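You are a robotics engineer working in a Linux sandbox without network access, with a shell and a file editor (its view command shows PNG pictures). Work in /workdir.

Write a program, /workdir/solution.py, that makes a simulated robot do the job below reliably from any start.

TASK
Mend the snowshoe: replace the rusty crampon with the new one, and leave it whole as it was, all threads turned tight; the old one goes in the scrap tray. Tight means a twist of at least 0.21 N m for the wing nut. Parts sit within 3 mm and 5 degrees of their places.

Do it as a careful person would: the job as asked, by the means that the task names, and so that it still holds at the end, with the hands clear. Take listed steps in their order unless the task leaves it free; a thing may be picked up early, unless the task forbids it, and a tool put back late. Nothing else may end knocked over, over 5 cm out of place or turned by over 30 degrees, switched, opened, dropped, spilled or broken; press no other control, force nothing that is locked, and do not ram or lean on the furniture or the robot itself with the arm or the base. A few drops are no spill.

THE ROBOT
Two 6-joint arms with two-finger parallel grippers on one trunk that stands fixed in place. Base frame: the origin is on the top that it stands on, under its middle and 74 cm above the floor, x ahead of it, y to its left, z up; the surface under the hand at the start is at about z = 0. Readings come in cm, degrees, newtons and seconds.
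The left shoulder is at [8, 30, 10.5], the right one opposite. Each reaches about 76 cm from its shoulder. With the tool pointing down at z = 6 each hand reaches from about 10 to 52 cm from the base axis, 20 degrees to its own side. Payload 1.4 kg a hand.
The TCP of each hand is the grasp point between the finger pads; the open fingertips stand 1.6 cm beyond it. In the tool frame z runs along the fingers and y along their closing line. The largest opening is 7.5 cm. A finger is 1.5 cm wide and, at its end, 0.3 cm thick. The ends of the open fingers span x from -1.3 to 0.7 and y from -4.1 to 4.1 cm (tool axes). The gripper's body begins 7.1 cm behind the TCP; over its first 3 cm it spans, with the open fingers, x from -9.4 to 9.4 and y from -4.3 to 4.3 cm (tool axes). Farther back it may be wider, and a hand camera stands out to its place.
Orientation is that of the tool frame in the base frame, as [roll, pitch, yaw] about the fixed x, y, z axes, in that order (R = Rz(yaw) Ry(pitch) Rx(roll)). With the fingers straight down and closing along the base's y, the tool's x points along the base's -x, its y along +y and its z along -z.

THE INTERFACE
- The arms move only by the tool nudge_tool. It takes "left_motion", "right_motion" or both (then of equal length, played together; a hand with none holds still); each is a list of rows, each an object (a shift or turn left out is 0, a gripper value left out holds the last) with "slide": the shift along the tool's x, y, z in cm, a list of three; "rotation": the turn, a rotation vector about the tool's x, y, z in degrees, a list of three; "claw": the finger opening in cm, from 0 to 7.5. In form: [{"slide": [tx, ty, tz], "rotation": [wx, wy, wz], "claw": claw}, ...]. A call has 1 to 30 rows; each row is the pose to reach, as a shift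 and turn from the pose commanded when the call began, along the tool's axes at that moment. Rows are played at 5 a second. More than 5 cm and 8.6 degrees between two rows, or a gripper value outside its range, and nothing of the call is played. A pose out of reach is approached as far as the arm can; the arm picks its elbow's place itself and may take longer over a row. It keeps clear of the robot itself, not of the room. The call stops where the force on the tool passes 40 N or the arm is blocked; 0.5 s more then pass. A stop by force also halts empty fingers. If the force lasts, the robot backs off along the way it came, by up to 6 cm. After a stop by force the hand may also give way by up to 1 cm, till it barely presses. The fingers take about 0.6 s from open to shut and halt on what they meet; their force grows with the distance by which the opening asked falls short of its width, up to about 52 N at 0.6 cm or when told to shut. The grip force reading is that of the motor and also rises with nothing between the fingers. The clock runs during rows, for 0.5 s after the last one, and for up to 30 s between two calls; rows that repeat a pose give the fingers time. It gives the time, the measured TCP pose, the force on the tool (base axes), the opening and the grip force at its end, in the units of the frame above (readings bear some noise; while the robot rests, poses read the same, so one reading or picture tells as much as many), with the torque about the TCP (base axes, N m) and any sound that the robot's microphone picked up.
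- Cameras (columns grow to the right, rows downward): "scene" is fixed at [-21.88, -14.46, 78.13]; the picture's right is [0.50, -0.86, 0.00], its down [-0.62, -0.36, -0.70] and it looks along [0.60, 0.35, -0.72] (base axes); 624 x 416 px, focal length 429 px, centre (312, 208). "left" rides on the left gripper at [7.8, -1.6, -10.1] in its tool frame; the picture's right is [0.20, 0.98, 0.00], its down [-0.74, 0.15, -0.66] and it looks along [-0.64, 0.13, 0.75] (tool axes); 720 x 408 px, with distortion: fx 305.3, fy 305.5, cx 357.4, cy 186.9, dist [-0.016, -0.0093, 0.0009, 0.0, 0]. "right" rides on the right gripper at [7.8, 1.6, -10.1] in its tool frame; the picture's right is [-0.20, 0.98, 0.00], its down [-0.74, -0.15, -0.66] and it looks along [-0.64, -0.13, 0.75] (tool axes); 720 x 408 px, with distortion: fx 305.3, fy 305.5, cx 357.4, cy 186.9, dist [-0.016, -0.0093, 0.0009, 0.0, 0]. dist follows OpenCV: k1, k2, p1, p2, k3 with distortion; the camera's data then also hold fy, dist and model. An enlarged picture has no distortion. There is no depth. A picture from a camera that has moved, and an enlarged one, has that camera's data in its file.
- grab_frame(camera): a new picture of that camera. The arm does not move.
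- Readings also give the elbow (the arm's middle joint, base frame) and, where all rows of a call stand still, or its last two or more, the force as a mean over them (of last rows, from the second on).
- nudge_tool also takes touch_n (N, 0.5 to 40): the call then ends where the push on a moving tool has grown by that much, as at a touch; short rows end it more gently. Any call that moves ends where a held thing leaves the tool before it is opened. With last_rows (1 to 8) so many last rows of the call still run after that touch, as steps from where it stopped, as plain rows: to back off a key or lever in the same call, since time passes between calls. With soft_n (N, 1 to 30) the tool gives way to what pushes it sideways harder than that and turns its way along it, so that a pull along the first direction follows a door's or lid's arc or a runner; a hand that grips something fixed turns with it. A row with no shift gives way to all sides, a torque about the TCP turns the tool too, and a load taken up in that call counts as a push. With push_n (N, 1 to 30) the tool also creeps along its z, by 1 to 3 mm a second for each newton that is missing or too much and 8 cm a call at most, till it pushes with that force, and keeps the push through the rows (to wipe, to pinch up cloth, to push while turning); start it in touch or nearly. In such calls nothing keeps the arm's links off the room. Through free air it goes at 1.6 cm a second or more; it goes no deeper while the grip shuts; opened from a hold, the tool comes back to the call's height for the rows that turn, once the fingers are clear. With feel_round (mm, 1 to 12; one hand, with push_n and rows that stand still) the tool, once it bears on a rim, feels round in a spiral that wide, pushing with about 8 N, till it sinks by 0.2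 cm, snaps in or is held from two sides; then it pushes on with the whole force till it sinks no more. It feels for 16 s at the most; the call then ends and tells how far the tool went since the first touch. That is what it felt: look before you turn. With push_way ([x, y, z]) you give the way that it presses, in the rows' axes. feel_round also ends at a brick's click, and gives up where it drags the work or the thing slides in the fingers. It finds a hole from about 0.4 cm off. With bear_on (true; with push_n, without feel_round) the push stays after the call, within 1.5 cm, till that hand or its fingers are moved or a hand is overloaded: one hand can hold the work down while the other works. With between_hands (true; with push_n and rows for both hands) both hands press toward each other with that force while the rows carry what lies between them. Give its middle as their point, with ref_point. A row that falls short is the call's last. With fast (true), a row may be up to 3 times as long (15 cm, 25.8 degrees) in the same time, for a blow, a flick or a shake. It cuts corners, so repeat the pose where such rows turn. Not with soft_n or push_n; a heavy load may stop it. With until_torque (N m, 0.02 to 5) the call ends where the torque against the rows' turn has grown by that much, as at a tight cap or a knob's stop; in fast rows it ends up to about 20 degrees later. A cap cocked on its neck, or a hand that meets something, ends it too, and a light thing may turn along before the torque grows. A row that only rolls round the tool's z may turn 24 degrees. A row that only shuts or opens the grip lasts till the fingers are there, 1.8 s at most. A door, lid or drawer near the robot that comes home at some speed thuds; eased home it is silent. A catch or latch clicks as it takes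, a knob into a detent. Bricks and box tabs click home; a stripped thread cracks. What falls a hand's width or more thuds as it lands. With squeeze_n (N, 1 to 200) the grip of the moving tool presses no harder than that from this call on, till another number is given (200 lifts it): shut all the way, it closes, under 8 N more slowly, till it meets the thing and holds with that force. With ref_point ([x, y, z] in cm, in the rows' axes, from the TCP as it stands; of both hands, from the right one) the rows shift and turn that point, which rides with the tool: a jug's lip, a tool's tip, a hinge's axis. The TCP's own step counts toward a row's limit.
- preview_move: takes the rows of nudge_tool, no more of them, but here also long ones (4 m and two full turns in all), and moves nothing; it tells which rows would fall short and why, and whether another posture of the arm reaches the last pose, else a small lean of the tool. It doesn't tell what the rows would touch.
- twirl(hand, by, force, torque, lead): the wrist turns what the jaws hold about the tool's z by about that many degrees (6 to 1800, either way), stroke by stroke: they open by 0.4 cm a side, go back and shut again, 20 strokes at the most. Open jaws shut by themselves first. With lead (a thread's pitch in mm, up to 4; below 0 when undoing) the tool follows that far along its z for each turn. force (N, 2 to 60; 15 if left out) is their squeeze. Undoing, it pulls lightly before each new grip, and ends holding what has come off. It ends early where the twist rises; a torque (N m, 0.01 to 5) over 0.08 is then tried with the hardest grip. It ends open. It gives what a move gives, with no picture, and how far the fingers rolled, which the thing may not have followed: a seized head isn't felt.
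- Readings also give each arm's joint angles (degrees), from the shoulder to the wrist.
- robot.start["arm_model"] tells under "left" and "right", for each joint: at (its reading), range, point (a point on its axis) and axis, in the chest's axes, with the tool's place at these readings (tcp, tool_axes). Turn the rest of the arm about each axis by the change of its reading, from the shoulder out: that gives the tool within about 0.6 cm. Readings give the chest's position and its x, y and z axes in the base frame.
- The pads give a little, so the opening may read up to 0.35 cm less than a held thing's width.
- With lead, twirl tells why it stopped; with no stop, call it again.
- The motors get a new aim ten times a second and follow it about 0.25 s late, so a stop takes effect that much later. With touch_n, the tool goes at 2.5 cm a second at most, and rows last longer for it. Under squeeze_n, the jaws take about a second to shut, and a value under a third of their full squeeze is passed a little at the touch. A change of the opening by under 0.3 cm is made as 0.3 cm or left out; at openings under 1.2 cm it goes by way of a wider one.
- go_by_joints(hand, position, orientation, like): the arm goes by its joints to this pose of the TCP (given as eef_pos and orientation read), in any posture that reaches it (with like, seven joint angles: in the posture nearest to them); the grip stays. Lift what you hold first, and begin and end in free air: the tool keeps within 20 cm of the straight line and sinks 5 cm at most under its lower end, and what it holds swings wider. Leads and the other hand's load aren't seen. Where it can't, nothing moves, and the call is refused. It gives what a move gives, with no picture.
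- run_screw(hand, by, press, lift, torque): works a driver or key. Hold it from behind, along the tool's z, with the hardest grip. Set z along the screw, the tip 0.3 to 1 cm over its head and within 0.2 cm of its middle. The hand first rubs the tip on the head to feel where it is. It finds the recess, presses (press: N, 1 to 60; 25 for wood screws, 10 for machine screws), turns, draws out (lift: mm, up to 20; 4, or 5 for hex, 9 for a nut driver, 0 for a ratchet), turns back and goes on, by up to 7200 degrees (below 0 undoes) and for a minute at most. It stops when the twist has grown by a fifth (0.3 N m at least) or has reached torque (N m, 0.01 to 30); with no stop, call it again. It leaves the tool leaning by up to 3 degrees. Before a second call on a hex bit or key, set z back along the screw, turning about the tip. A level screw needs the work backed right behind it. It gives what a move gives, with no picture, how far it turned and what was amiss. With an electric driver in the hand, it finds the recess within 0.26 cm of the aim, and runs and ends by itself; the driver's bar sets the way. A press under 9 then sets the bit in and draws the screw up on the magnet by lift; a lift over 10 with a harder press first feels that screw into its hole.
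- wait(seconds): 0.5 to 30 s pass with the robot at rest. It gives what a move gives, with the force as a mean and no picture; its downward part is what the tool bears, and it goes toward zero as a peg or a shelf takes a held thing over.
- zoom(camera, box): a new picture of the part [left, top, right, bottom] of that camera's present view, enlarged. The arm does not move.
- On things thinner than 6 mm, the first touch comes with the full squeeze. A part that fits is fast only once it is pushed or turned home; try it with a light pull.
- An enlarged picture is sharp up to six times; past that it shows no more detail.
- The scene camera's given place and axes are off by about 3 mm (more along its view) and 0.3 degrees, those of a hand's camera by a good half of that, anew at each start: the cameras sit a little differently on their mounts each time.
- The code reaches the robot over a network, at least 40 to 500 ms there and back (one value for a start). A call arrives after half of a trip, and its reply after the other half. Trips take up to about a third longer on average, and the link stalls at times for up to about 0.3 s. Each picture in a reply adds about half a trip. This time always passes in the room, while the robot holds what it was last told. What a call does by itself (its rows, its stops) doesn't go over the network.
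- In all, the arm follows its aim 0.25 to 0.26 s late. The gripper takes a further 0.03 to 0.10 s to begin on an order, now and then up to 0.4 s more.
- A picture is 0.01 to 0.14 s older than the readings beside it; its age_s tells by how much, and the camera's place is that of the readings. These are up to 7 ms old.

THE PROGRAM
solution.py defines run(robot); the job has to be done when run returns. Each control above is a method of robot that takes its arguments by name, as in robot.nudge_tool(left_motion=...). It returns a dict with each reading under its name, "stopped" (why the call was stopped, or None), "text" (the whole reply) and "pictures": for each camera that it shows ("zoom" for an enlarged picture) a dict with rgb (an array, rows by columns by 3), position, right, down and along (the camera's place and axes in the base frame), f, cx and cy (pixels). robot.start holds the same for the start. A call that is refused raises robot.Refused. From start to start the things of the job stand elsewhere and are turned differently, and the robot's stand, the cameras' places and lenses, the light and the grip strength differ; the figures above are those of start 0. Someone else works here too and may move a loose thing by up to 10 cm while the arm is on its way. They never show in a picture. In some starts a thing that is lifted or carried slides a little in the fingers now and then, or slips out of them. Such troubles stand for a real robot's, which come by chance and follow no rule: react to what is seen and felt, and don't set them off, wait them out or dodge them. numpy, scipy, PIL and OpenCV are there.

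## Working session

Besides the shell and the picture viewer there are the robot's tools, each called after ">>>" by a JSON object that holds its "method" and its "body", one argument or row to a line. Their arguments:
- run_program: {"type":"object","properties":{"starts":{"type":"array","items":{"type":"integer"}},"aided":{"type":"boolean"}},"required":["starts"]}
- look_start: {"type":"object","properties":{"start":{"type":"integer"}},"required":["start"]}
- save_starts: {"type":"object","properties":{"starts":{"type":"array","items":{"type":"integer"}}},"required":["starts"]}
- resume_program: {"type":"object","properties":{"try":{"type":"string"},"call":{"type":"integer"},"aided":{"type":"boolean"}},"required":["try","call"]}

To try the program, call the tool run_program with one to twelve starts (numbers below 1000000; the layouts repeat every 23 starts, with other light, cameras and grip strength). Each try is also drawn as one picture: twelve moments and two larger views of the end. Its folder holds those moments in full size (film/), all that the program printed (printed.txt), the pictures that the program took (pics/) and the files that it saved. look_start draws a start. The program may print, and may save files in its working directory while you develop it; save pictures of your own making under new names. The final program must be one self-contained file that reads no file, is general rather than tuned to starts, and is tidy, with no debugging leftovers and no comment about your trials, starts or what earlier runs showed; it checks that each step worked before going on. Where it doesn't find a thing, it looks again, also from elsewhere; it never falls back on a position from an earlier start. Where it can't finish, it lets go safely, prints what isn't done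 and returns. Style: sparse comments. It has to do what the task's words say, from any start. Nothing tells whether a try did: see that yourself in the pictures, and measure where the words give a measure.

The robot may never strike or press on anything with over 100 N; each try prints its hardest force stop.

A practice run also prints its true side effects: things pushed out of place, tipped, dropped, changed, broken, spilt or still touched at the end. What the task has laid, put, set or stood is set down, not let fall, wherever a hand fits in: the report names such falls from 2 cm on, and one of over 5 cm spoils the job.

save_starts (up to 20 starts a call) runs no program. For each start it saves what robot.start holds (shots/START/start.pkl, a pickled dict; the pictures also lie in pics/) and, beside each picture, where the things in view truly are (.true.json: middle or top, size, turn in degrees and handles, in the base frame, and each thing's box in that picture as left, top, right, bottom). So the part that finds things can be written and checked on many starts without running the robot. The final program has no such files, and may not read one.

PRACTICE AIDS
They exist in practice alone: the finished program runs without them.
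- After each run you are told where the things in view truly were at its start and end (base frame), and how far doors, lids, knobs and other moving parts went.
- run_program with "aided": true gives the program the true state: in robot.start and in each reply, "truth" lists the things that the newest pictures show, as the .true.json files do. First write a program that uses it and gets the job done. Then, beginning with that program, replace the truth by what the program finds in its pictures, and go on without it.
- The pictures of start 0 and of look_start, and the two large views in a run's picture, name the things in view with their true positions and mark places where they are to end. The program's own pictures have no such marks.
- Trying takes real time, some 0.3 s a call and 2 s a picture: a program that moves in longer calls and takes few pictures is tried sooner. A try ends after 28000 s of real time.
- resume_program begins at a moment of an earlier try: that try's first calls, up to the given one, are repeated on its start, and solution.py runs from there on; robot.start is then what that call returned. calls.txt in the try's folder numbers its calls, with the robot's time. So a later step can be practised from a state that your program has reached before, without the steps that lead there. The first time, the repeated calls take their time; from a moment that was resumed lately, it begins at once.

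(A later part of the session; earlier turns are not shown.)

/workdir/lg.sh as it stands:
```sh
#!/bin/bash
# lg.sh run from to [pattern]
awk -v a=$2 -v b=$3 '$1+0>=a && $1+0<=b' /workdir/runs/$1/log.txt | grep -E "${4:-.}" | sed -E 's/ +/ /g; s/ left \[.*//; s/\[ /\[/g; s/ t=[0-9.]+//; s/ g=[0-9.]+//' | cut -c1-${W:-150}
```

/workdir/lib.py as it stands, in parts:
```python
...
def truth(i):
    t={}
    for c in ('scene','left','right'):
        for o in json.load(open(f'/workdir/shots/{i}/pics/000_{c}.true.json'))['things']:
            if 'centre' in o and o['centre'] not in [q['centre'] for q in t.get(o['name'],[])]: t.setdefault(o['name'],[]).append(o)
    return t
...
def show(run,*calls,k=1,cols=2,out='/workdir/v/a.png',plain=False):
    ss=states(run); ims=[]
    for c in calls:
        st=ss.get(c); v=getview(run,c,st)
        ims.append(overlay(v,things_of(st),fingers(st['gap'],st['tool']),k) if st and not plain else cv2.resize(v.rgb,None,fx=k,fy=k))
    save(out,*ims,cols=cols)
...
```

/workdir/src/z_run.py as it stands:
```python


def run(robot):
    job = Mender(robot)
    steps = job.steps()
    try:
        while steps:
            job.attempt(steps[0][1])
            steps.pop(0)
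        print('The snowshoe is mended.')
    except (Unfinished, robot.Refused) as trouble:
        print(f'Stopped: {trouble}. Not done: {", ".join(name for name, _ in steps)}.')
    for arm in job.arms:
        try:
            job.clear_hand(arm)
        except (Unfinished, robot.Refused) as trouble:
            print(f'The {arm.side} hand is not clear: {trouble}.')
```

```bash
cd /workdir && for s in 253 256 257 258 259 260 261 265 266 272 275 255; do echo == $s; grep -n 'left the tool' runs/023_start$s/log.txt | sed -E 's/ +/ /g' | cut -c1-260; done; W=200 ./lg.sh 023_start261 215 296 | head -120
```

```text
== 253
481: 242 . l 16 at [ 17.34 -15.36 -3.66] -65 lag [0. 0. 0. 0. 0. 0.] t=388.3 F=[1.4, -0.7, -0.8] T=[0.0, 0.06, -0.05] gap=0.0 g=23.8 roll=-97.7 stopped in row 4 (left hand): the held thing left the tool; the commanded pose is now the measured one 
== 256
== 257
== 258
== 259
== 260
== 261
455: 260 . l 20 at [-6.14 1.96 13.96] 35 lag [0. 0. 0. 0. 0. 0.] t=485.5 F=[0.0, -0.4, -0.1] T=[0.02, 0.01, -0.02] gap=0.0 g=37.6 roll=-66.9 stopped in row 5 (left hand): the held thing left the tool; the commanded pose is now the measured one 
== 265
== 266
534: 291 . l 23 at [12.77 6.51 17.92] 89 lag [0. 0. 0. 0. 0. 0.] t=538.7 F=[0.1, -0.1, 0.7] T=[0.05, 0.02, -0.01] gap=0.0 g=38.4 roll=-0.2 stopped in row 8 (left hand): the held thing left the tool; the commanded pose is now the measured one ['heard: thud']
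== 272
547: 276 . l 14 at [-26.31 -6.73 20.62] -178 lag [0. 0. 0. 0. 0. 0.] t=448.1 F=[1.1, 0.0, 1.3] T=[-0.01, -0.07, 0.05] gap=0.0 g=40.1 roll=24.3 stopped in row 9 (left hand): the held thing left the tool; the commanded pose is now the measured one 
== 275
== 255
 215 . l 2 at [3.26 -0.03 4.33] 12 lag [0.07 0.12 0.16 0.16 0.27 0.51] F=[1.5, -0.5, 1.1] T=[0.06, 0.03, 0.01] gap=3.86 roll=-70.5 
 215 shut wing nut
 216 . l 1 at [3.27 -0.04 4.3 ] 12 lag [0.06 0.12 0.13 0.28 0.08 0.4 ] F=[0.0, -0.5, 1.3] T=[-0.03, 0.05, -0.02] gap=2.89 roll=-70.5 
 216 twist 3.4 180.31 15
 217 . l 13 at [3.56 -0.02 4.24] -168 lag [0.03 0.08 -0.11 0.38 -0.01 -0.21] F=[-1.3, 0.4, -1.8] T=[-0.05, -0.03, -0.06] gap=2.89 roll=90.7 
 218 . l 6 at [3.54 -0.16 4.77] -168 lag [-0.08 0.11 -0.37 -0. 0.36 0.1 ] F=[-1.4, 1.0, -4.2] T=[-0.06, -0.04, 0.02] gap=2.89 roll=90.4 
 219 learn 0.91 [0.04 0.01 0.2 -0.03 -0.24 -0.22]
 219 in hand 0.83 [-0.15 0.02 0.24 -0.32 -0.46 -0.3 ] -> [3.35 -0.2 1.99 -0.14 0.75 102.4 ]
 219 lift_clear wing nut
 219 lift 0.34
 220 . l 2 at [3.44 -0.12 5.49] -168 lag [-0.03 0.14 -0.2 0.31 0.27 0.4 ] F=[-2.1, -0.3, -1.9] T=[0.0, -0.03, 0.02] gap=2.89 roll=90.9 
 220 lift 2.03
 221 . l 3 at [3.47 -0.09 7.66] -168 lag [-0.04 0.1 -0.06 0.17 -0.12 0.3 ] F=[0.1, -0.1, -0.6] T=[0.05, 0.0, -0.05] gap=2.89 roll=90.9 
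 222 learn 0.86 [0. 0.09 -0.05 -0.5 -0.08 0.08]
 222 in hand 1.0 [-0.14 0.01 0.25 -0.23 -0.62 0.13] -> [3.25 -0.17 4.6 0.64 0.83 102.23]
 222 park wing nut
 222 travel
 222 route 13 2.3
 223 . l 12 at [-9.32 2.62 7.48] 41 lag [-0.19 0.08 0.48 -0.11 -0.3 0.35] F=[-3.9, 1.7, -3.1] T=[0.01, -0.06, 0.06] gap=2.89 roll=-66.9 
 223 line_up wing nut 0.3
 224 . l 21 at [-9.48 2.7 3.93] 41 lag [-0.02 0.13 0. -0.1 -0. 0.26] F=[0.2, 0.0, 0.0] T=[-0.01, 0.01, -0.01] gap=2.89 roll=-67.3 
 225 learn 0.87 [0.01 0.08 0.14 -0.27 -0.19 0.1 ]
 225 in hand 0.92 [-0.14 0.01 0.27 -0.01 -0.7 0.12] -> [-9.43 2.76 1.05 0.22 -0.21 -49.19]
 226 . l 12 at [-9.47 2.77 2.37] 41 lag [0.03 0.07 0.13 0.22 -0.12 0.13] F=[0.7, -0.7, 2.3] T=[-0.01, 0.03, 0.04] gap=2.89 roll=-67.1 
 226 release wing nut
 227 . l 1 at [-9.5 2.8 2.35] 41 lag [0.07 0.08 0.12 0.12 -0.11 0.23] F=[1.4, -1.2, 1.1] T=[0.02, 0.06, 0.01] gap=3.9 roll=-67.1 
 227 lift 2.43
 228 . l 3 at [-9.48 2.7 4.4 ] 41 lag [-0.02 0.13 -0.27 0.35 0.27 0.14] F=[-2.0, 2.0, -3.2] T=[-0.03, -0.07, 0.0] gap=3.9 roll=-67.1 
 229 learn 0.89 [0.02 0.04 -0.04 -0.27 -0.05 0.12]
 229 standing [-9.45 2.84 -0.68 0. 0. -49.66]
 229 remove_bar
 229 take_from_shoe clamp bar
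 229 travel 3.4
 229 route 9 1.1
 230 . l 8 at [0.01 -0.01 5.47] 89 lag [-0.02 0.01 0.39 -0.07 -0.57 -0.58] F=[2.0, -2.4, 2.9] T=[0.02, 0.05, -0.08] gap=3.39 roll=-8.1 
 231 . l 20 at [-0. -0.05 4.54] 90 lag [-0.03 0.04 -0.04 0.43 0.06 -0.18] F=[0.6, 0.5, -0.2] T=[-0.05, 0.0, -0.01] gap=3.39 roll=-7.8 
 232 learn 0.91 [-0.04 -0.07 -0.04 0.21 0.04 -0.14]
 232 standing [0. -0.01 0.3 0. 0. 0.12]
 233 . l 20 at [0.03 0.02 4.64] 90 lag [0. -0.03 0.06 -0.12 0. 0.16] F=[-1.0, 1.7, -1.7] T=[-0.03, -0.03, 0.01] gap=3.39 roll=-7.6 
 234 learn 0.9 [0.03 0.02 0.03 0.13 -0.13 0.1 ]
 234 standing [0.01 -0.02 0.3 0. 0. 0.06]
 235 . l 14 at [-0.04 0.05 2.73] 90 lag [0.09 -0.01 0. -0.14 -0.12 0.18] F=[-0.6, 0.7, 0.6] T=[-0.02, -0.01, -0.01] gap=3.39 roll=-7.7 
 235 shut clamp bar
 236 . l 1 at [-0.03 0.04 2.73] 90 lag [0.08 -0.01 0. -0.14 -0.12 0.18] F=[0.3, -0.2, -1.0] T=[-0.01, 0.02, -0.01] gap=1.48 roll=-7.7 
 237 learn 0.93 [0.02 -0.01 -0. 0.26 0.12 -0.01]
 237 in hand 0.86 [0.12 -0.02 -0.04 -0.38 -1.45 -0.09] -> [-0.04 0.01 0.33 1.53 0.4 0.31]
 237 lift_clear clamp bar
 237 lift 2.37
 238 . l 10 at [-0.03 -0.01 4.97] 90 lag [0.01 0.04 -0.12 -0. -0.12 -0.03] F=[-2.8, 2.3, -3.9] T=[-0.04, -0.06, -0.01] gap=1.48 roll=-7.9 
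 238 lift 1.99
 239 . l 2 at [-0.09 -0.09 6.86] 90 lag [0.01 0.14 -0.22 -0. -0.12 -0.03] F=[-1.5, 2.0, -1.9] T=[0.01, -0.02, -0.02] gap=1.48 roll=-7.9 
 240 learn 0.93 [-0.01 -0.07 -0. 0.02 -0.04 -0.01]
 240 in hand 0.83 [0.13 0.02 -0.01 -0.22 -1.77 0.07] -> [-0.07 -0.11 4.44 1.77 0.35 -0.07]
 240 park clamp bar
 240 travel
 240 route 13 2.2
 241 . l 12 at [-19.4 0.29 6.87] 90 lag [0.05 -0.16 0.46 -0.33 -0.78 0.12] F=[-0.2, -0.1, 1.0] T=[0.01, 0.06, 0.07] gap=1.48 roll=-37.7 
 241 line_up clamp bar 0.3
 242 . l 21 at [-19.42 0.13 3.23] 90 lag [-0.05 -0.04 -0.1 -0.28 0.35 -0.16] F=[-3.6, 0.2, -2.3] T=[-0.01, -0.04, 0.02] gap=1.48 roll=-38.3 
 243 !! not registered
 243 in hand 0.95 [0.19 0.02 -0.1 0.15 -1.85 0.18] -> [-19.4 -0.06 0.91 0.03 -0.82 -0.26]
 244 . l 11 at [-19.66 0.25 1.61] 90 lag [0.16 0.09 0.06 0.05 -0.37 0.21] F=[4.7, -0.7, 2.1] T=[-0.08, 0.1, 0.02] gap=1.48 roll=-37.7 
 244 release clamp bar
 245 . l 1 at [-19.67 0.21 1.6 ] 90 lag [0.14 0.12 0.05 0.05 -0.22 0.21] F=[-0.2, 1.0, 0.0] T=[-0.01, 0.03, 0.0] gap=2.5 roll=-37.7 
 245 lift 3.18
 246 . l 4 at [-19.51 0.13 4.29] 90 lag [-0.02 0.07 -0.43 0.05 0.05 0.11] F=[-1.6, 0.3, -2.3] T=[0.01, -0.03, -0.04] gap=2.5 roll=-37.7 
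 247 !! not registered
 247 standing [-19.62 0. -0.68 0. 0. 0.22]
 247 remove_crampon
 247 take_from_shoe rusty crampon
 247 travel 6.5
 247 route 15 2.1
 248 . l 14 at [-0.26 0.14 4.8 ] 1 lag [0.29 0.09 -0.08 0.39 -0.42 0.8 ] F=[1.1, -0.7, 0.0] T=[0.01, -0.04, 0.01] gap=6.51 roll=-88.8 
 249 . l 20 at [-0.13 0.07 4.24] 0 lag [0.14 0.04 -0.14 0.09 -0.41 0.11] F=[-1.1, 0.2, -1.9] T=[-0.03, -0.01, 0.0] gap=6.51 roll=-89.4 
 250 . l 20 at [0.05 -0.05 4.39] 0 lag [-0.07 -0. 0.01 0.38 0.16 -0.19] F=[-3.3, 2.6, -2.4] T=[-0.03, -0.04, -0.01] gap=6.51 roll=-89.3 
 251 learn 0.93 [-0.09 -0.04 -0.1 0.21 0.2 -0.01]
 251 standing [-0.01 -0.01 0. 0. 0. 0.01]
 252 . l 20 at [-0.01 0.04 4.18] 0 lag [0.04 -0.04 0.05 -0.32 -0.1 0.11] F=[-0.5, -0.2, 0.1] T=[0.0, -0.02, 0.01] gap=6.51 roll=-89.6 
 253 learn 0.93 [0.01 0.06 0.01 0.13 0.05 0. ]
 253 standing [-0.01 -0.02 0. 0. 0. 0.02]
 254 . l 16 at [-0.06 -0.04 1.7 ] 0 lag [0.02 0.05 -0.06 0.16 -0.09 0.29] F=[-0.5, 0.0, 0.5] T=[0.01, -0.04, -0.01] gap=6.51 roll=-89.2 
 254 shut rusty crampon
 255 . l 1 at [-0.04 -0.04 1.7 ] 0 lag [0.01 0.03 -0.06 0.16 -0.09 0.29] F=[-1.3, 0.7, -0.5] T=[0.01, -0.05, 0.0] gap=5.34 roll=-89.2 
 256 learn 0.89 [0.05 0.04 -0.01 -0.17 -0.02 -0. ]
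 256 in hand 0.95 [-0.1 0.01 -0.08 0.14 0.06 0.19] -> [-0. -0.02 0.02 -0.14 0.22 0.12]
 256 lift_clear rusty crampon
 256 lift 2.62
 257 . l 11 at [-0.1 -0.11 3.85] 0 lag [-0.05 0.1 -0.54 0.51 0.41 -0.01] F=[-1.5, 1.3, -4.0] T=[-0.01, -0.05, 0.0] gap=5.34 roll=-89.5 
 257 lift 2.38
 258 . l 3 at [-0.06 -0.09 6.17] 0 lag [-0.06 0.05 -0.6 0.51 0.41 -0.1 ] F=[0.4, 0.1, -2.6] T=[0.02, -0.06, 0.0] gap=5.34 roll=-89.5 
 259 learn 0.93 [-0.08 -0.02 -0.02 -0.21 -0.24 0.12]
 259 in hand 0.9 [-0.09 0.01 -0.07 -0.03 -0.36 0.28] -> [0.1 -0.1 4.47 -0.54 -0.31 -0.29]
 259 scrap rusty crampon
 259 see_tray
 259 travel
 259 route 21 1.1
 260 . l 20 at [-6.14 1.96 13.96] 35 lag [0. 0. 0. 0. 0. 0.] F=[0.0, -0.4, -0.1] T=[0.02, 0.01, -0.02] gap=0.0 roll=-66.9 stopped in row 5 (left hand): the held thing left the tool; the commanded pose
 260 !! travel Lost('the rusty crampon left the fingers')
 260 !! see_tray Lost('the rusty crampon left the fingers')
 260 !! scrap Lost('the rusty crampon left the fingers')
 260 !! remove_crampon Lost('the rusty crampon left the fingers')
 260 lift -7.96
 260 lift right -1.05
 260 locate rusty crampon
 260 travel 7
 260 route 6 3.5
 261 . l 5 at [-6.05 -0.07 7.31] 110 lag [-0.12 -0.01 0.32 -0.11 -0.55 -0.18] F=[-1.0, -0.9, -1.2] T=[0.05, -0.02, 0.06] gap=6.98 roll=-1.5 
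 262 !! not registered
 262 travel 7
 262 route 5 3.7
 263 . l 4 at [-6.24 0.11 6.82] 170 lag [0.15 -0. -0.17 0.25 0.23 -0.47] F=[4.6, -1.4, 2.4] T=[-0.01, 0.07, -0.06] gap=6.98 roll=50.6 
 264 learn 0.69 [-0.07 0.15 0.22 -0.57 -0.64 -0.44]
 264 travel 7
 264 route 8 3.5
 265 . l 7 at [-6.23 -0. 6.89] 51 lag [0.06 0.07 -0.11 0.37 0.5 0.47] F=[2.0, 1.0, 0.3] T=[-0.07, -0.01, 0.07] gap=6.98 roll=-53.4 
 266 learn 0.76 [0.03 0.04 -0.1 -0.11 -0.11 0.56]
 266 found on shoe True rusty crampon [-2.52 3.14 0.07 -0.61 1.84 179.93]
 266 remove_crampon
 266 take_from_shoe rusty crampon
 266 travel 6.5
```

View /workdir/runs/023_start261/film.png

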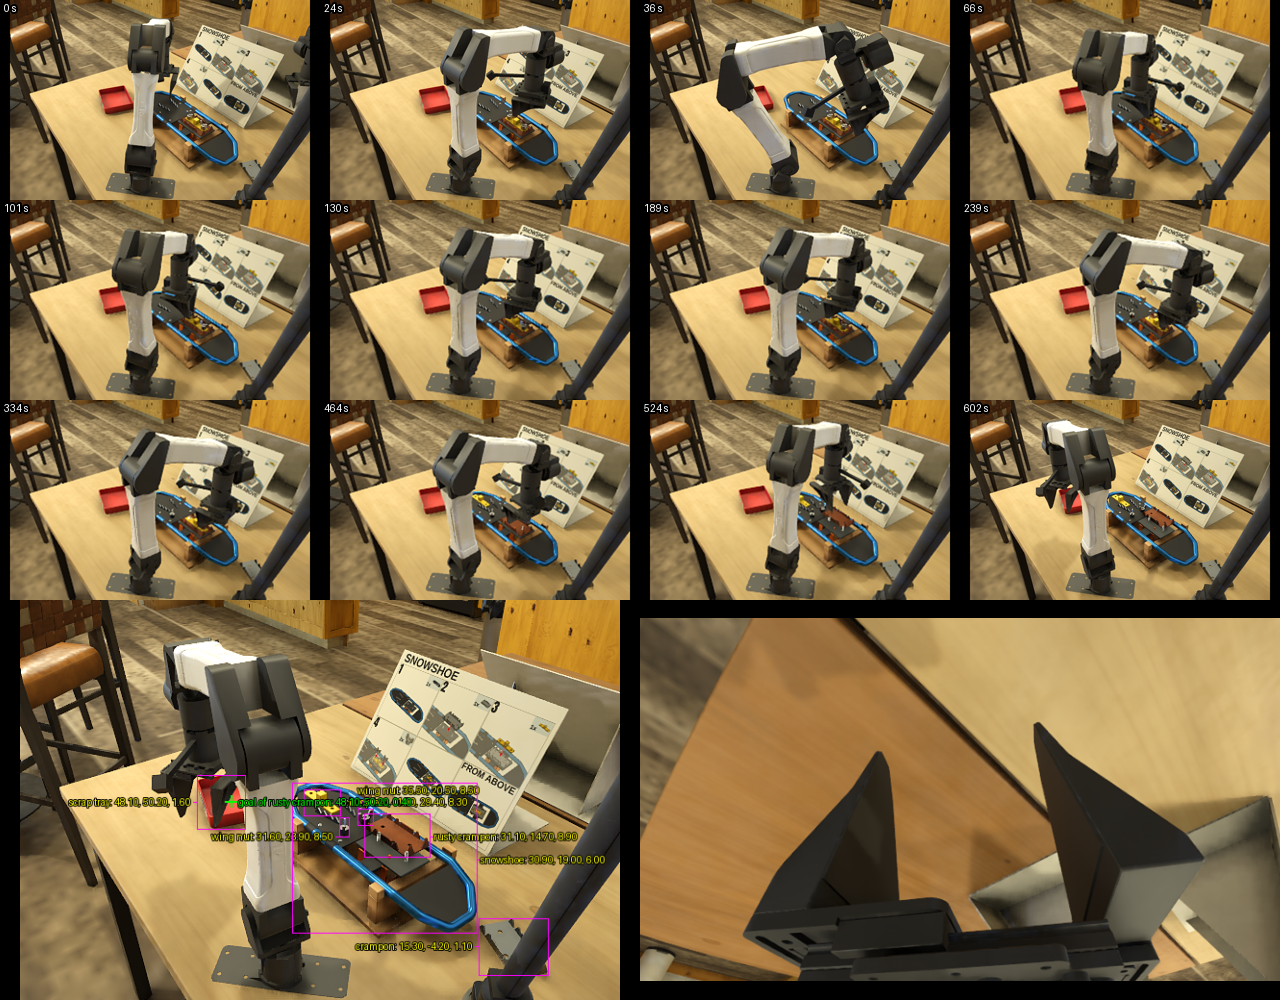

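```bash
cd /workdir && W=170 ./lg.sh 023_start261 266 296 '!!|found|standing|learn|locate|spots|lying'; echo; W=200 ./lg.sh 023_start266 272 301 | grep -v -E ' (lift|travel|route)' | head -80
```

```text
 266 learn 0.76 [0.03 0.04 -0.1 -0.11 -0.11 0.56]
 266 found on shoe True rusty crampon [-2.52 3.14 0.07 -0.61 1.84 179.93]
 269 learn 0.87 [0.01 0.11 0.07 -0.56 -0.62 -0.19]
 269 !! see_standing Lost('the rusty crampon is not where it was')
 269 !! take_from_shoe Lost('the rusty crampon is not where it was')
 269 !! remove_crampon Lost('the rusty crampon is not where it was')
 270 locate rusty crampon
 272 learn 0.72 [0.05 -0.09 -0.02 0.25 0.04 -0.03]
 274 learn 0.71 [-0.1 -0. 0.07 -0.33 -0.02 -0.03]
 274 found on shoe True rusty crampon [-2.43 3.22 0. -0.76 5.01 -179.73]
 277 learn 0.87 [-0. 0.14 0.01 -0.42 -0.29 0.01]
 277 !! see_standing Lost('the rusty crampon is not where it was')
 277 !! take_from_shoe Lost('the rusty crampon is not where it was')
 277 !! remove_crampon Lost('the rusty crampon is not where it was')
 278 locate rusty crampon
 280 learn 0.73 [0.04 -0.14 0.02 0.15 0.01 0.2 ]
 282 learn 0.69 [-0.05 -0.02 0.01 -0.06 0.21 -0.4 ]
 282 found on shoe True rusty crampon [-2.43 3.22 0.05 -0.47 4.79 -179.77]
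 285 learn 0.89 [0.04 0.19 0.01 -0.27 -0.24 0.19]
 285 !! see_standing Lost('the rusty crampon is not where it was')
 285 !! take_from_shoe Lost('the rusty crampon is not where it was')
 285 !! remove_crampon Lost('the rusty crampon is not where it was')
 286 locate rusty crampon
 288 learn 0.71 [0.02 -0.15 -0.01 0.35 0.06 0.2 ]
 290 learn 0.7 [-0.03 -0.05 0.04 -0.27 0.12 -0.32]
 290 found on shoe True rusty crampon [-2.43 3.21 0.03 -0.66 5.05 -179.74]
 293 learn 0.88 [0.02 0.18 0.03 -0.31 -0.19 0.16]
 293 !! see_standing Lost('the rusty crampon is not where it was')
 293 !! take_from_shoe Lost('the rusty crampon is not where it was')
 293 !! remove_crampon Lost('the rusty crampon is not where it was')

 272 . l 20 at [-38.92 1.14 -0.02] -141 lag [-0.45 0.03 -0.45 -0.16 1.61 0.16] F=[-0.8, -0.1, -1.8] T=[0.01, 0.05, 0.02] gap=5.37 roll=59.0 
 273 . l 20 at [-39.24 1.48 0.23] -141 lag [0.03 0.02 -0.23 0.01 -0.01 -0.02] F=[1.9, 1.2, -0.6] T=[0.0, 0.04, 0.03] gap=5.37 roll=59.0 
 274 . l 20 at [-39.33 1.61 -3.94] -142 lag [0.18 -0. 0.6 0.09 -0.63 -0.06] F=[-5.1, -1.3, -1.5] T=[0.0, 0.0, -0.01] gap=5.37 roll=59.1 
 274 release rusty crampon
 275 . l 1 at [-39.55 1.71 -3.86] -142 lag [0.23 0.09 0.07 0.3 -0.65 0.02] F=[0.5, 0.4, -0.4] T=[0.01, 0.05, 0.05] gap=6.35 roll=59.1 
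 276 . l 5 at [-39.3 1.77 0.36] -141 lag [0.1 -0.12 -0.72 0.15 -0.08 -0.16] F=[-7.5, -3.0, -3.6] T=[0.03, -0.08, -0.03] gap=6.35 roll=59.1 
 276 see_tray
 277 . l 3 at [-33.87 5.98 3.64] -142 lag [0.23 -0.04 -0.76 -0.33 -0.06 -0.07] F=[7.1, 2.0, 2.3] T=[-0.04, 0.03, -0.05] gap=6.35 roll=65.9 
 278 spots [([60.4, 44.6, 54.0], 0.44)]
 278 lying 0.94 [60.32 45.28 0.06 0.3 0.08 55.47]
 278 learn 0.94 [-0.04 0.04 -0.04 -0.22 -0.21 0. ]
 278 on table scrap tray [60.34 45.24 0. 0. 0. 55.47]
 278 rest
 279 . l 16 at [-13.49 -25.4 6.81] 122 lag [0.38 0.14 -0.39 0.52 -1.2 0.09] F=[2.6, 0.0, -0.1] T=[0.06, -0.07, 0.03] gap=6.35 roll=-51.4 
 279 mount new crampon 0
 279 fetch new crampon
 279 take_from_table new crampon
 280 . l 29 at [25.58 3.5 0.67] 29 lag [0.28 0. -0.27 -0.26 -1.12 -0.14] F=[-1.1, 3.6, -0.3] T=[-0.02, 0.04, -0.03] gap=6.35 roll=-31.8 
 281 spots [([13.6, -0.1, 54.0], 0.83)]
 281 lying 0.99 [14.12 0.6 0.32 -0.02 0.29 69.75]
 281 learn 0.99 [-0.03 -0.03 -0.33 0.18 -0.21 -0. ]
 281 on table new crampon [14.12 0.6 0. 0. 0. 69.75]
 282 . l 21 at [24.77 2.75 -3.19] 27 lag [0.37 -0.12 -0.65 -0.1 -1.12 -0.03] F=[0.7, -1.5, -0.2] T=[-0.02, 0.02, -0.01] gap=6.35 roll=-34.5 
 283 . l 20 at [24.9 2.34 -2.61] 27 lag [-0.01 0.07 -0.07 0.41 -0.03 -0.03] F=[-0.4, -0.3, 0.5] T=[0.01, 0.02, -0.03] gap=6.35 roll=-34.5 
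 284 lying 0.94 [14.08 0.54 0.02 0.09 0.48 69.81]
 284 learn 0.94 [-0.04 -0.02 -0.02 0.19 -0.42 0. ]
 284 on table new crampon [14.1 0.56 0. 0. 0. 69.82]
 285 . l 20 at [24.87 2.35 -3.85] 27 lag [0.04 0.12 -0. 0.03 -0.12 0.1 ] F=[0.5, 2.2, -0.5] T=[-0.04, 0.0, -0.02] gap=6.35 roll=-34.3 
 286 lying 0.9 [14.16 0.56 -0.02 0.12 0.5 69.88]
 286 learn 0.9 [-0.03 -0.01 0.02 0.18 -0.45 -0. ]
 286 on table new crampon [14.18 0.58 0. 0. 0. 69.89]
 287 . l 15 at [24.99 2.45 -6.03] 27 lag [-0.05 -0.05 0.01 -0.4 0.21 0.02] F=[0.1, 1.2, -0.2] T=[-0.02, -0.01, -0.02] gap=6.35 roll=-34.5 
 287 shut new crampon
 288 . l 1 at [25.01 2.43 -6.02] 27 lag [-0.08 -0.05 0.02 -0.4 0.21 -0.08] F=[0.2, 1.5, -0.1] T=[-0.01, -0.02, 0.01] gap=5.37 roll=-34.5 
 289 in hand 0.93 [0.01 0.03 0.09 0.4 -0.07 -0.06] -> [25.01 2.45 -7.87 0.85 -0.49 -153.12]
 290 . l 3 at [24.85 2.27 -3.82] 27 lag [-0.08 0.17 -0.77 1. 0.53 -0.05] F=[0.0, 1.0, -2.8] T=[-0.03, -0.02, -0.05] gap=5.37 roll=-34.6 
 290 thread_on new crampon
 291 . l 23 at [12.77 6.51 17.92] 89 lag [0. 0. 0. 0. 0. 0.] F=[0.1, -0.1, 0.7] T=[0.05, 0.02, -0.01] gap=0.0 roll=-0.2 stopped in row 8 (left hand): the held thing left the tool; the commanded pose i
 291 !! thread_on Lost('the new crampon left the fingers')
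 291 !! mount Lost('the new crampon left the fingers')
 291 locate new crampon
 292 . l 5 at [4.01 0.07 7.22] 86 lag [0.05 -0.05 0.26 -0.13 -0.47 -0.03] F=[-1.1, -1.5, 1.4] T=[0.05, 0.05, -0.01] gap=6.99 roll=-17.0 
 293 learn 0.9 [-0. -0.03 0.36 0.11 -0.38 -0.06]
 293 found on shoe True new crampon [14.35 13.07 0.48 1.8 -0.19 44.46]
 293 mount new crampon 0
 293 take_from_shoe new crampon
 294 . l 6 at [14.47 12.75 5.15] 45 lag [-0.29 0.16 0.08 0.03 0.24 0.38] F=[-4.2, 6.4, -3.9] T=[-0.02, 0.03, 0.02] gap=6.5 roll=-37.6 
 295 . l 20 at [14.42 13.05 4.73] 44 lag [-0.01 -0.06 0.12 -0.2 -0.05 -0.21] F=[1.5, -1.3, 1.6] T=[0.02, 0.06, -0.02] gap=6.5 roll=-38.4 
 296 !! not registered
 296 !! see_standing Lost('the new crampon is not where it was')
 296 !! take_from_shoe Lost('the new crampon is not where it was')
 296 !! mount Lost('the new crampon is not where it was')
 297 . l 2 at [14.36 12.84 5.11] 44 lag [-0.11 0.19 -0.87 1.28 0.93 0.23] F=[0.4, -0.3, -1.4] T=[0.01, -0.02, -0.02] gap=6.5 roll=-38.1 
 297 locate new crampon
 298 . l 6 at [3.98 0.18 6.79] 85 lag [0.15 -0.11 -0.16 0.35 -0.04 -0.04] F=[2.5, -2.1, 0.3] T=[0.02, -0.04, -0.03] gap=6.99 roll=-18.7 
 299 learn 0.9 [-0. 0.02 -0.02 0.03 -0.21 -0.05]
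 299 found on shoe True new crampon [12.51 13.75 1.13 1.25 1.03 133.5 ]
 299 mount new crampon 0
 299 !! mount Unfinished('the new crampon is out of reach')
 299 mount new crampon 0
 299 !! mount Unfinished('the new crampon is out of reach')
 299 mount new crampon 0
 299 !! mount Unfinished('the new crampon is out of reach')
 299 clear_hand
 299 rest
 300 . l 18 at [-13.22 -25.66 7.24] 122 lag [0.01 0.12 0.06 0.37 0.03 0.11] F=[3.7, 3.3, 2.3] T=[0.0, 0.01, -0.01] gap=6.99 roll=-51.4 
 300 clear_hand right
 300 rest right
 301 . r 1 at [50.9 43.25 7.15] 152 lag [0.03 -0.01 -0.05 -0.24 0.14 0. ] F=[0.2, -0.2, -0.1] T=[-0.01, -0.01, -0.03] gap=7.51 roll=-51.6 
```

```bash
cd /workdir && W=200 ./lg.sh 023_start272 244 278 | grep -v -E ' (lift|travel|route)' | head -110
```

```text
 244 learn 0.86 [-0. 0.04 -0.01 0. -0.13 -0.01]
 244 in hand 0.95 [-0.02 0. -0. 0.3 0.39 -0.22] -> [0.03 -0.03 0.01 -0.22 0.16 0.19]
 245 . l 11 at [0.07 -0.3 3.95] 0 lag [-0.24 0.1 -0.52 0.49 1.13 -0.11] F=[-1.3, 0.3, -3.5] T=[-0.04, -0.04, 0.05] gap=5.36 roll=-99.2 
 246 . l 3 at [0.07 -0.3 6.33] 0 lag [-0.24 0.1 -0.55 0.51 1.12 -0.23] F=[-1.8, 0.2, -3.5] T=[-0.02, -0.03, -0.02] gap=5.36 roll=-99.3 
 247 learn 0.97 [-0.02 -0.05 -0.06 -0.2 -0.07 -0.01]
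 247 in hand 0.93 [-0.02 -0. 0.01 0.08 0.3 -0.16] -> [0.14 -0.3 4.51 -1.17 -0.18 0.04]
 247 scrap rusty crampon
 247 see_tray
 248 . l 18 at [-35.97 -1.82 2.94] 123 lag [-0.42 -0.3 -0.44 -0.49 1.18 -0.32] F=[4.0, 0.9, 0.4] T=[-0.02, 0.14, -0.02] gap=5.36 roll=-24.5 
 249 spots [([60.9, 45.8, 84.0], 0.46)]
 249 lying 0.36 [61.94 44.75 -0.46 0.04 -0.34 86.32]
 249 !! see_on_table Lost('the scrap tray is not where it was')
 249 !! see_tray Lost('the scrap tray is not where it was')
 249 !! scrap Lost('the scrap tray is not where it was')
 249 !! remove_crampon Lost('the scrap tray is not where it was')
 250 . l 4 at [-36.08 -1.86 6.1 ] 123 lag [-0.36 -0.2 -0.35 -0.27 0.73 -0.2 ] F=[-5.5, -1.8, -4.7] T=[0.07, -0.01, -0.01] gap=5.36 roll=-24.5 
 250 locate scrap tray
 251 spots [([61.5, 45.5, 18.0], 0.53), ([60.5, 45.0, 138.0], 0.45)]
 252 lying 0.75 [62.22 45.45 -0.31 0.51 0.21 14.92]
 252 found scrap tray [61.95 45.31 0. 0. 0. 14.92]
 252 remove_crampon
 252 scrap rusty crampon
 252 see_tray
 253 . l 2 at [-36.16 -1.9 2.02] 123 lag [-0.35 -0.11 -1.36 -0.7 2.31 0.02] F=[9.1, 2.2, 1.8] T=[0.0, 0.11, -0.02] gap=5.36 roll=-24.6 
 254 spots [([59.4, 45.8, 90.0], 0.44)]
 254 lying 0.66 [60.03 46. -0.89 0.78 -1. 106.21]
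 254 learn 0.66 [-0. 0.21 0.87 -1.1 -0.02 0. ]
 254 on table scrap tray [60.12 45.91 0. 0. 0. 106.2 ]
 254 see_tray
 255 . l 15 at [-35.43 8.23 1.58] -120 lag [-0.61 -0.18 -1.78 -0.1 3.02 -0.63] F=[12.4, 3.1, 0.4] T=[0.05, 0.05, -0.03] gap=5.36 roll=93.3 
 256 spots [([62.1, 45.4, 12.0], 0.46)]
 256 lying 0.82 [62.15 44.81 0.51 -0.07 -0.33 -164.71]
 256 learn 0.82 [-0. -0.04 -0.54 0.23 -0.02 -0. ]
 256 on table scrap tray [62.13 44.84 0. -0. -0. -164.71]
 256 see_tray
 257 . l 20 at [-35.5 -1.29 3.21] 124 lag [-0.55 -0.5 -0.16 -0.4 0.89 0.27] F=[-5.4, -1.3, -3.5] T=[0.0, 0.03, 0.13] gap=5.32 roll=-23.2 
 258 spots [([61.1, 45.3, 84.0], 0.46)]
 258 lying 0.3 [61.99 44.88 -0.68 0.13 0.04 -93.06]
 258 !! see_on_table Lost('the scrap tray is not where it was')
 258 !! see_tray Lost('the scrap tray is not where it was')
 258 !! scrap Lost('the scrap tray is not where it was')
 258 !! remove_crampon Lost('the scrap tray is not where it was')
 259 . l 3 at [-35.74 -1.4 5.88] 124 lag [-0.45 -0.25 -0.31 -0.33 0.76 0.3 ] F=[-6.2, -2.9, -3.9] T=[0.04, -0.06, 0.05] gap=5.32 roll=-23.3 
 259 locate scrap tray
 260 spots [([61.5, 45.5, 18.0], 0.51), ([61.5, 45.5, 174.0], 0.43)]
 261 lying 0.75 [62.2 45.44 -0.28 0.51 0.21 14.94]
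 261 found scrap tray [61.95 45.31 0. 0. 0. 14.94]
 261 remove_crampon
 261 scrap rusty crampon
 261 see_tray
 262 . l 2 at [-36.08 -1.87 2.48] 124 lag [-0.39 -0.2 -0.89 -0.73 1.99 0.24] F=[6.5, 1.7, -0.1] T=[0.0, 0.08, 0.01] gap=5.32 roll=-24.3 
 263 spots [([60.0, 46.3, 84.0], 0.46)]
 263 lying 0.55 [60.48 45.68 -0.79 0.55 -0.48 105. ]
 263 !! see_on_table Lost('the scrap tray is not where it was')
 263 !! see_tray Lost('the scrap tray is not where it was')
 263 !! scrap Lost('the scrap tray is not where it was')
 263 !! remove_crampon Lost('the scrap tray is not where it was')
 264 . l 4 at [-36.06 -1.82 6.44] 123 lag [-0.35 -0.24 -0.47 -0.42 0.99 0.24] F=[-7.8, -2.6, -5.1] T=[-0.03, -0.01, 0.07] gap=5.32 roll=-24.3 
 264 locate scrap tray
 265 spots [([61.5, 45.5, 18.0], 0.54), ([61.0, 44.5, 174.0], 0.45)]
 266 lying 0.72 [62.21 45.45 -0.31 0.51 0.23 14.92]
 266 found scrap tray [61.95 45.31 0. 0. 0. 14.92]
 266 remove_crampon
 266 scrap rusty crampon
 266 see_tray
 267 . l 3 at [-36.03 -1.91 1.86] 124 lag [-0.43 -0.2 -1.52 -0.88 2.63 0.23] F=[8.4, 2.0, 1.0] T=[-0.05, 0.06, 0.05] gap=5.32 roll=-24.3 
 268 spots [([59.9, 45.8, 96.0], 0.46)]
 268 lying 0.57 [60.19 45.83 -0.47 0.5 -0.87 106.49]
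 268 !! see_on_table Lost('the scrap tray is not where it was')
 268 !! see_tray Lost('the scrap tray is not where it was')
 268 !! scrap Lost('the scrap tray is not where it was')
 268 !! remove_crampon Lost('the scrap tray is not where it was')
 269 . l 5 at [-36.1 -1.88 7.25] 123 lag [-0.35 -0.17 -0.29 -0.3 1.06 0.28] F=[-10.4, -4.0, -6.4] T=[0.03, -0.04, 0.04] gap=5.32 roll=-24.3 
 269 locate scrap tray
 270 spots [([61.5, 45.0, 18.0], 0.55), ([61.5, 45.0, 174.0], 0.46)]
 271 lying 0.78 [62.21 45.45 -0.31 0.52 0.22 14.94]
 271 found scrap tray [61.94 45.31 0. 0. 0. 14.94]
 271 remove_crampon
 271 scrap rusty crampon
 271 see_tray
 272 . l 14 at [-35.95 -2.11 3.21] 123 lag [-0.65 -0.11 -0.16 -0.36 1.09 0.19] F=[-9.6, -3.1, -4.7] T=[-0.02, -0.05, 0.0] gap=5.32 roll=-24.6 
 273 spots [([60.4, 46.3, 84.0], 0.51)]
 273 lying 0.77 [60.31 45.63 -0.75 0.55 -0.74 105.72]
 273 learn 0.77 [0. 0.16 0.73 -0.8 0.01 -0. ]
 273 on table scrap tray [60.36 45.56 0. 0. 0. 105.72]
 273 see_tray
 274 . l 23 at [-35.44 8.61 3.13] -120 lag [-0.52 -0.07 -0.21 0.2 1.37 -0.53] F=[-1.8, -0.7, -1.0] T=[0.02, 0.05, -0.03] gap=5.32 roll=93.1 
 275 spots [([62.4, 45.6, 6.0], 0.41)]
 275 lying 0.84 [62.11 44.75 0.6 -0.09 -0.28 -164.77]
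 275 learn 0.84 [-0.01 -0.04 -0.62 0.2 -0.04 -0. ]
 275 on table scrap tray [62.1 44.77 0. -0. -0. -164.78]
 275 see_tray
 276 . l 14 at [-26.31 -6.73 20.62] -178 lag [0. 0. 0. 0. 0. 0.] F=[1.1, 0.0, 1.3] T=[-0.01, -0.07, 0.05] gap=0.0 roll=24.3 stopped in row 9 (left hand): the held thing left the tool; the commanded po
 276 !! see_tray Lost('the rusty crampon left the fingers')
 276 !! scrap Lost('the rusty crampon left the fingers')
 276 !! remove_crampon Lost('the rusty crampon left the fingers')
 276 clear_hand
 276 rest
 277 . l 12 at [-14.16 -24.59 7.21] 120 lag [0.15 -0.03 0.04 0.03 0.2 0.05] F=[-0.7, 0.0, -0.7] T=[-0.01, 0.0, 0.0] gap=0.0 roll=-50.3 
 277 clear_hand right
 277 rest right
 278 . r 1 at [52.65 41.23 7.17] 150 lag [-0.02 0.13 -0.03 0.04 0.22 -0. ] F=[0.2, 0.0, -0.3] T=[0.02, -0.02, 0.0] gap=7.49 roll=-51.5 
```

View /workdir/runs/023_start272/film.png

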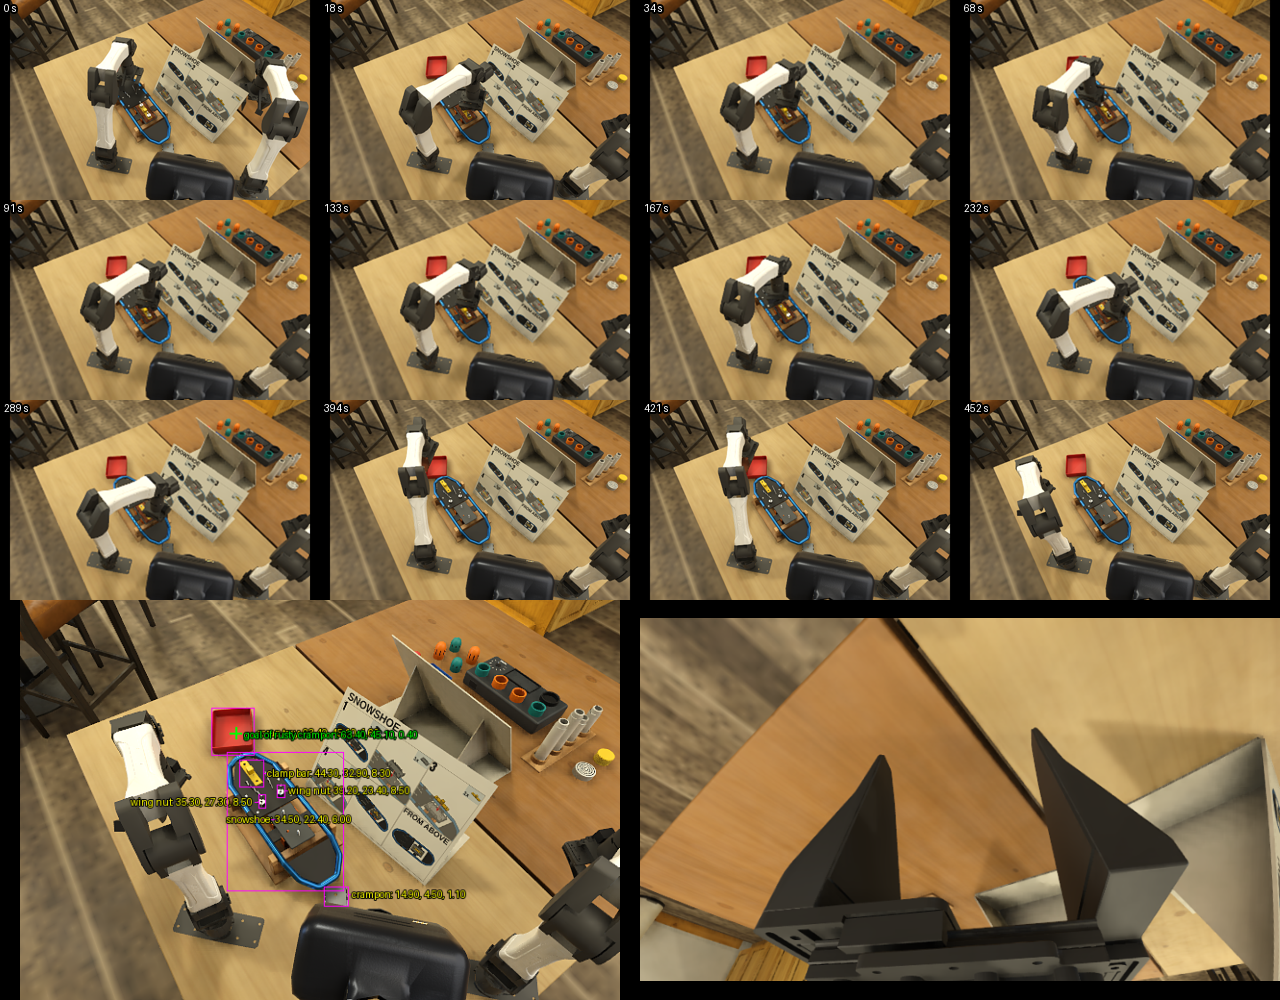

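```bash
cd /workdir && cat > t20.py <<'E'
from lib import *
import os
for i in sorted(int(d) for d in os.listdir('shots')):
    t=truth(i)
    print(i,[(o.get('size'),o['yaw']) for o in t.get('scrap tray',[])],[(o.get('size')) for o in t.get('crampon',[])],[(o.get('size')) for o in t.get('snowshoe',[])])
show('023_start272',249,254,256,275)
E
python3 t20.py; grep -n -B2 -A12 'TRAY' src/c_parts.py | head -60
```

```text
0 [([16.0, 12.0, 3.2], -122.0)] [[10.8, 5.4, 2.1]] [[44.8, 15.7, 7.4]]
1 [([16.0, 12.0, 3.2], -112.0)] [[10.8, 5.4, 2.1]] [[44.8, 15.7, 7.4]]
2 [([16.0, 12.0, 3.2], -109.0)] [[10.8, 5.4, 2.1]] [[44.8, 15.7, 7.4]]
3 [([16.0, 12.0, 3.2], -69.0)] [[10.8, 5.4, 2.1]] [[44.8, 15.7, 7.4]]
4 [([16.0, 12.0, 3.2], -120.0)] [[10.8, 5.4, 2.1]] [[44.8, 15.7, 7.4]]
5 [([16.0, 12.0, 3.2], -106.0)] [[10.8, 5.4, 2.1]] [[44.8, 15.7, 7.4]]
6 [([16.0, 12.0, 3.2], -148.0)] [[10.8, 5.4, 2.1]] [[44.8, 15.7, 7.4]]
7 [([16.0, 12.0, 3.2], -169.0)] [[10.8, 5.4, 2.1]] [[44.8, 15.7, 7.4]]
8 [([16.0, 12.0, 3.2], -151.0)] [[10.8, 5.4, 2.1]] [[44.8, 15.7, 7.4]]
9 [([16.0, 12.0, 3.2], -103.0)] [[10.8, 5.4, 2.1]] [[44.8, 15.7, 7.4]]
10 [([16.0, 12.0, 3.2], -142.0)] [[10.8, 5.4, 2.1]] [[44.8, 15.7, 7.4]]
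11 [([16.0, 12.0, 3.2], -71.0)] [[10.8, 5.4, 2.1]] [[44.8, 15.7, 7.4]]
12 [([16.0, 12.0, 3.2], -140.0)] [[10.8, 5.4, 2.1]] [[44.8, 15.7, 7.4]]
13 [([16.0, 12.0, 3.2], -123.0)] [[10.8, 5.4, 2.1]] [[44.8, 15.7, 7.4]]
14 [([16.0, 12.0, 3.2], -97.0)] [[10.8, 5.4, 2.1]] [[44.8, 15.7, 7.4]]
15 [([16.0, 12.0, 3.2], -125.0)] [[10.8, 5.4, 2.1]] [[44.8, 15.7, 7.4]]
16 [([16.0, 12.0, 3.2], -119.0)] [[10.8, 5.4, 2.1]] [[44.8, 15.7, 7.4]]
17 [([16.0, 12.0, 3.2], -109.0)] [[10.8, 5.4, 2.1]] [[44.8, 15.7, 7.4]]
18 [([16.0, 12.0, 3.2], -84.0)] [[10.8, 5.4, 2.1]] [[44.8, 15.7, 7.4]]
19 [([16.0, 12.0, 3.2], -165.0)] [[10.8, 5.4, 2.1]] [[44.8, 15.7, 7.4]]
20 [([16.0, 12.0, 3.2], -141.0)] [[10.8, 5.4, 2.1]] [[44.8, 15.7, 7.4]]
21 [([16.0, 12.0, 3.2], -113.0)] [[10.8, 5.4, 2.1]] [[44.8, 15.7, 7.4]]
22 [([16.0, 12.0, 3.2], -108.0)] [[10.8, 5.4, 2.1]] [[44.8, 15.7, 7.4]]
1-
2-
3:PLATE_Z, DECK_Z, TRAY_FLOOR = 7.8, -0.68, 0.4
4-STUDS = (-3.4, 3.4)
5-STUD_TOP = 2.0
6-CRAMPON_THICK, BAR_THICK = 0.3, 0.5
7-KEY = (1.2, -1.7)
8-FRAME_HALF = [(-26.8, 0.7, -0.81), (-25.07, 3.96, -0.81), (-19.27, 6.6, -0.81), (7.5, 6.6, -0.81),
9-              (12.5, 5.53, -2.0), (15.8, 2.47, -3.8)]
10-FRAME_LOOP = np.array(FRAME_HALF + [(x, -y, z) for x, y, z in FRAME_HALF[::-1]])
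11-
12-
13-def make_shoe():
14-    """The snowshoe about the middle of its binding plate's face, with x toward the nose."""
15-    body = Body(0.3)
--
83-    outer, inner = (np.vstack([((7.03, 5.03) + radius * np.c_[np.cos(arc), np.sin(arc)])[::x * y] * (x, y)
84-                               for x, y in ((1, 1), (-1, 1), (-1, -1), (1, -1))]) for radius in (0.9, 0.65))
85:    body.solid([(*point, z) for point in outer for z in (0.15, TRAY_FLOOR)], RED, False)
86-    for k in range(len(outer)):
87-        body.solid([(*point, z) for point in (outer[k - 1], outer[k], inner[k - 1], inner[k]) for z in (0.15, 3.17)], RED)
88-    return body
89-
90-
91-def make_leaflet():
92-    body = Body(1.0)
93-    body.solid([(x, y, z) for x in (-21, 21) for y, z in ((-9.65, 0), (3.8, 26.5), (9.65, 0))], GREY)
94-    return body
95-
96-
97-def make_block(xs, ys, zs):
--
134-
135-SHOE, STUD, BAR, NUT = make_shoe(), make_stud(), make_bar(), make_nut()
136:OLD, NEW, TRAY, LEAFLET = make_crampon(RUST), make_crampon(GREY), make_tray(), make_leaflet()
137-CRADLE = make_block((-28, 8), (-9.7, 9.7), (-PLATE_Z, 0))
138-MAST, BASE, HAND = make_mast(), make_base(), make_hand()
139-FINGERS = {side: make_finger(side) for side in (-1, 1)}
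140-
141-
142-def fingers(gap, tool=np.eye(4)):
143-    return [(body, tool @ pose((0, side * gap / 2, 0))) for side, body in FINGERS.items()]
```

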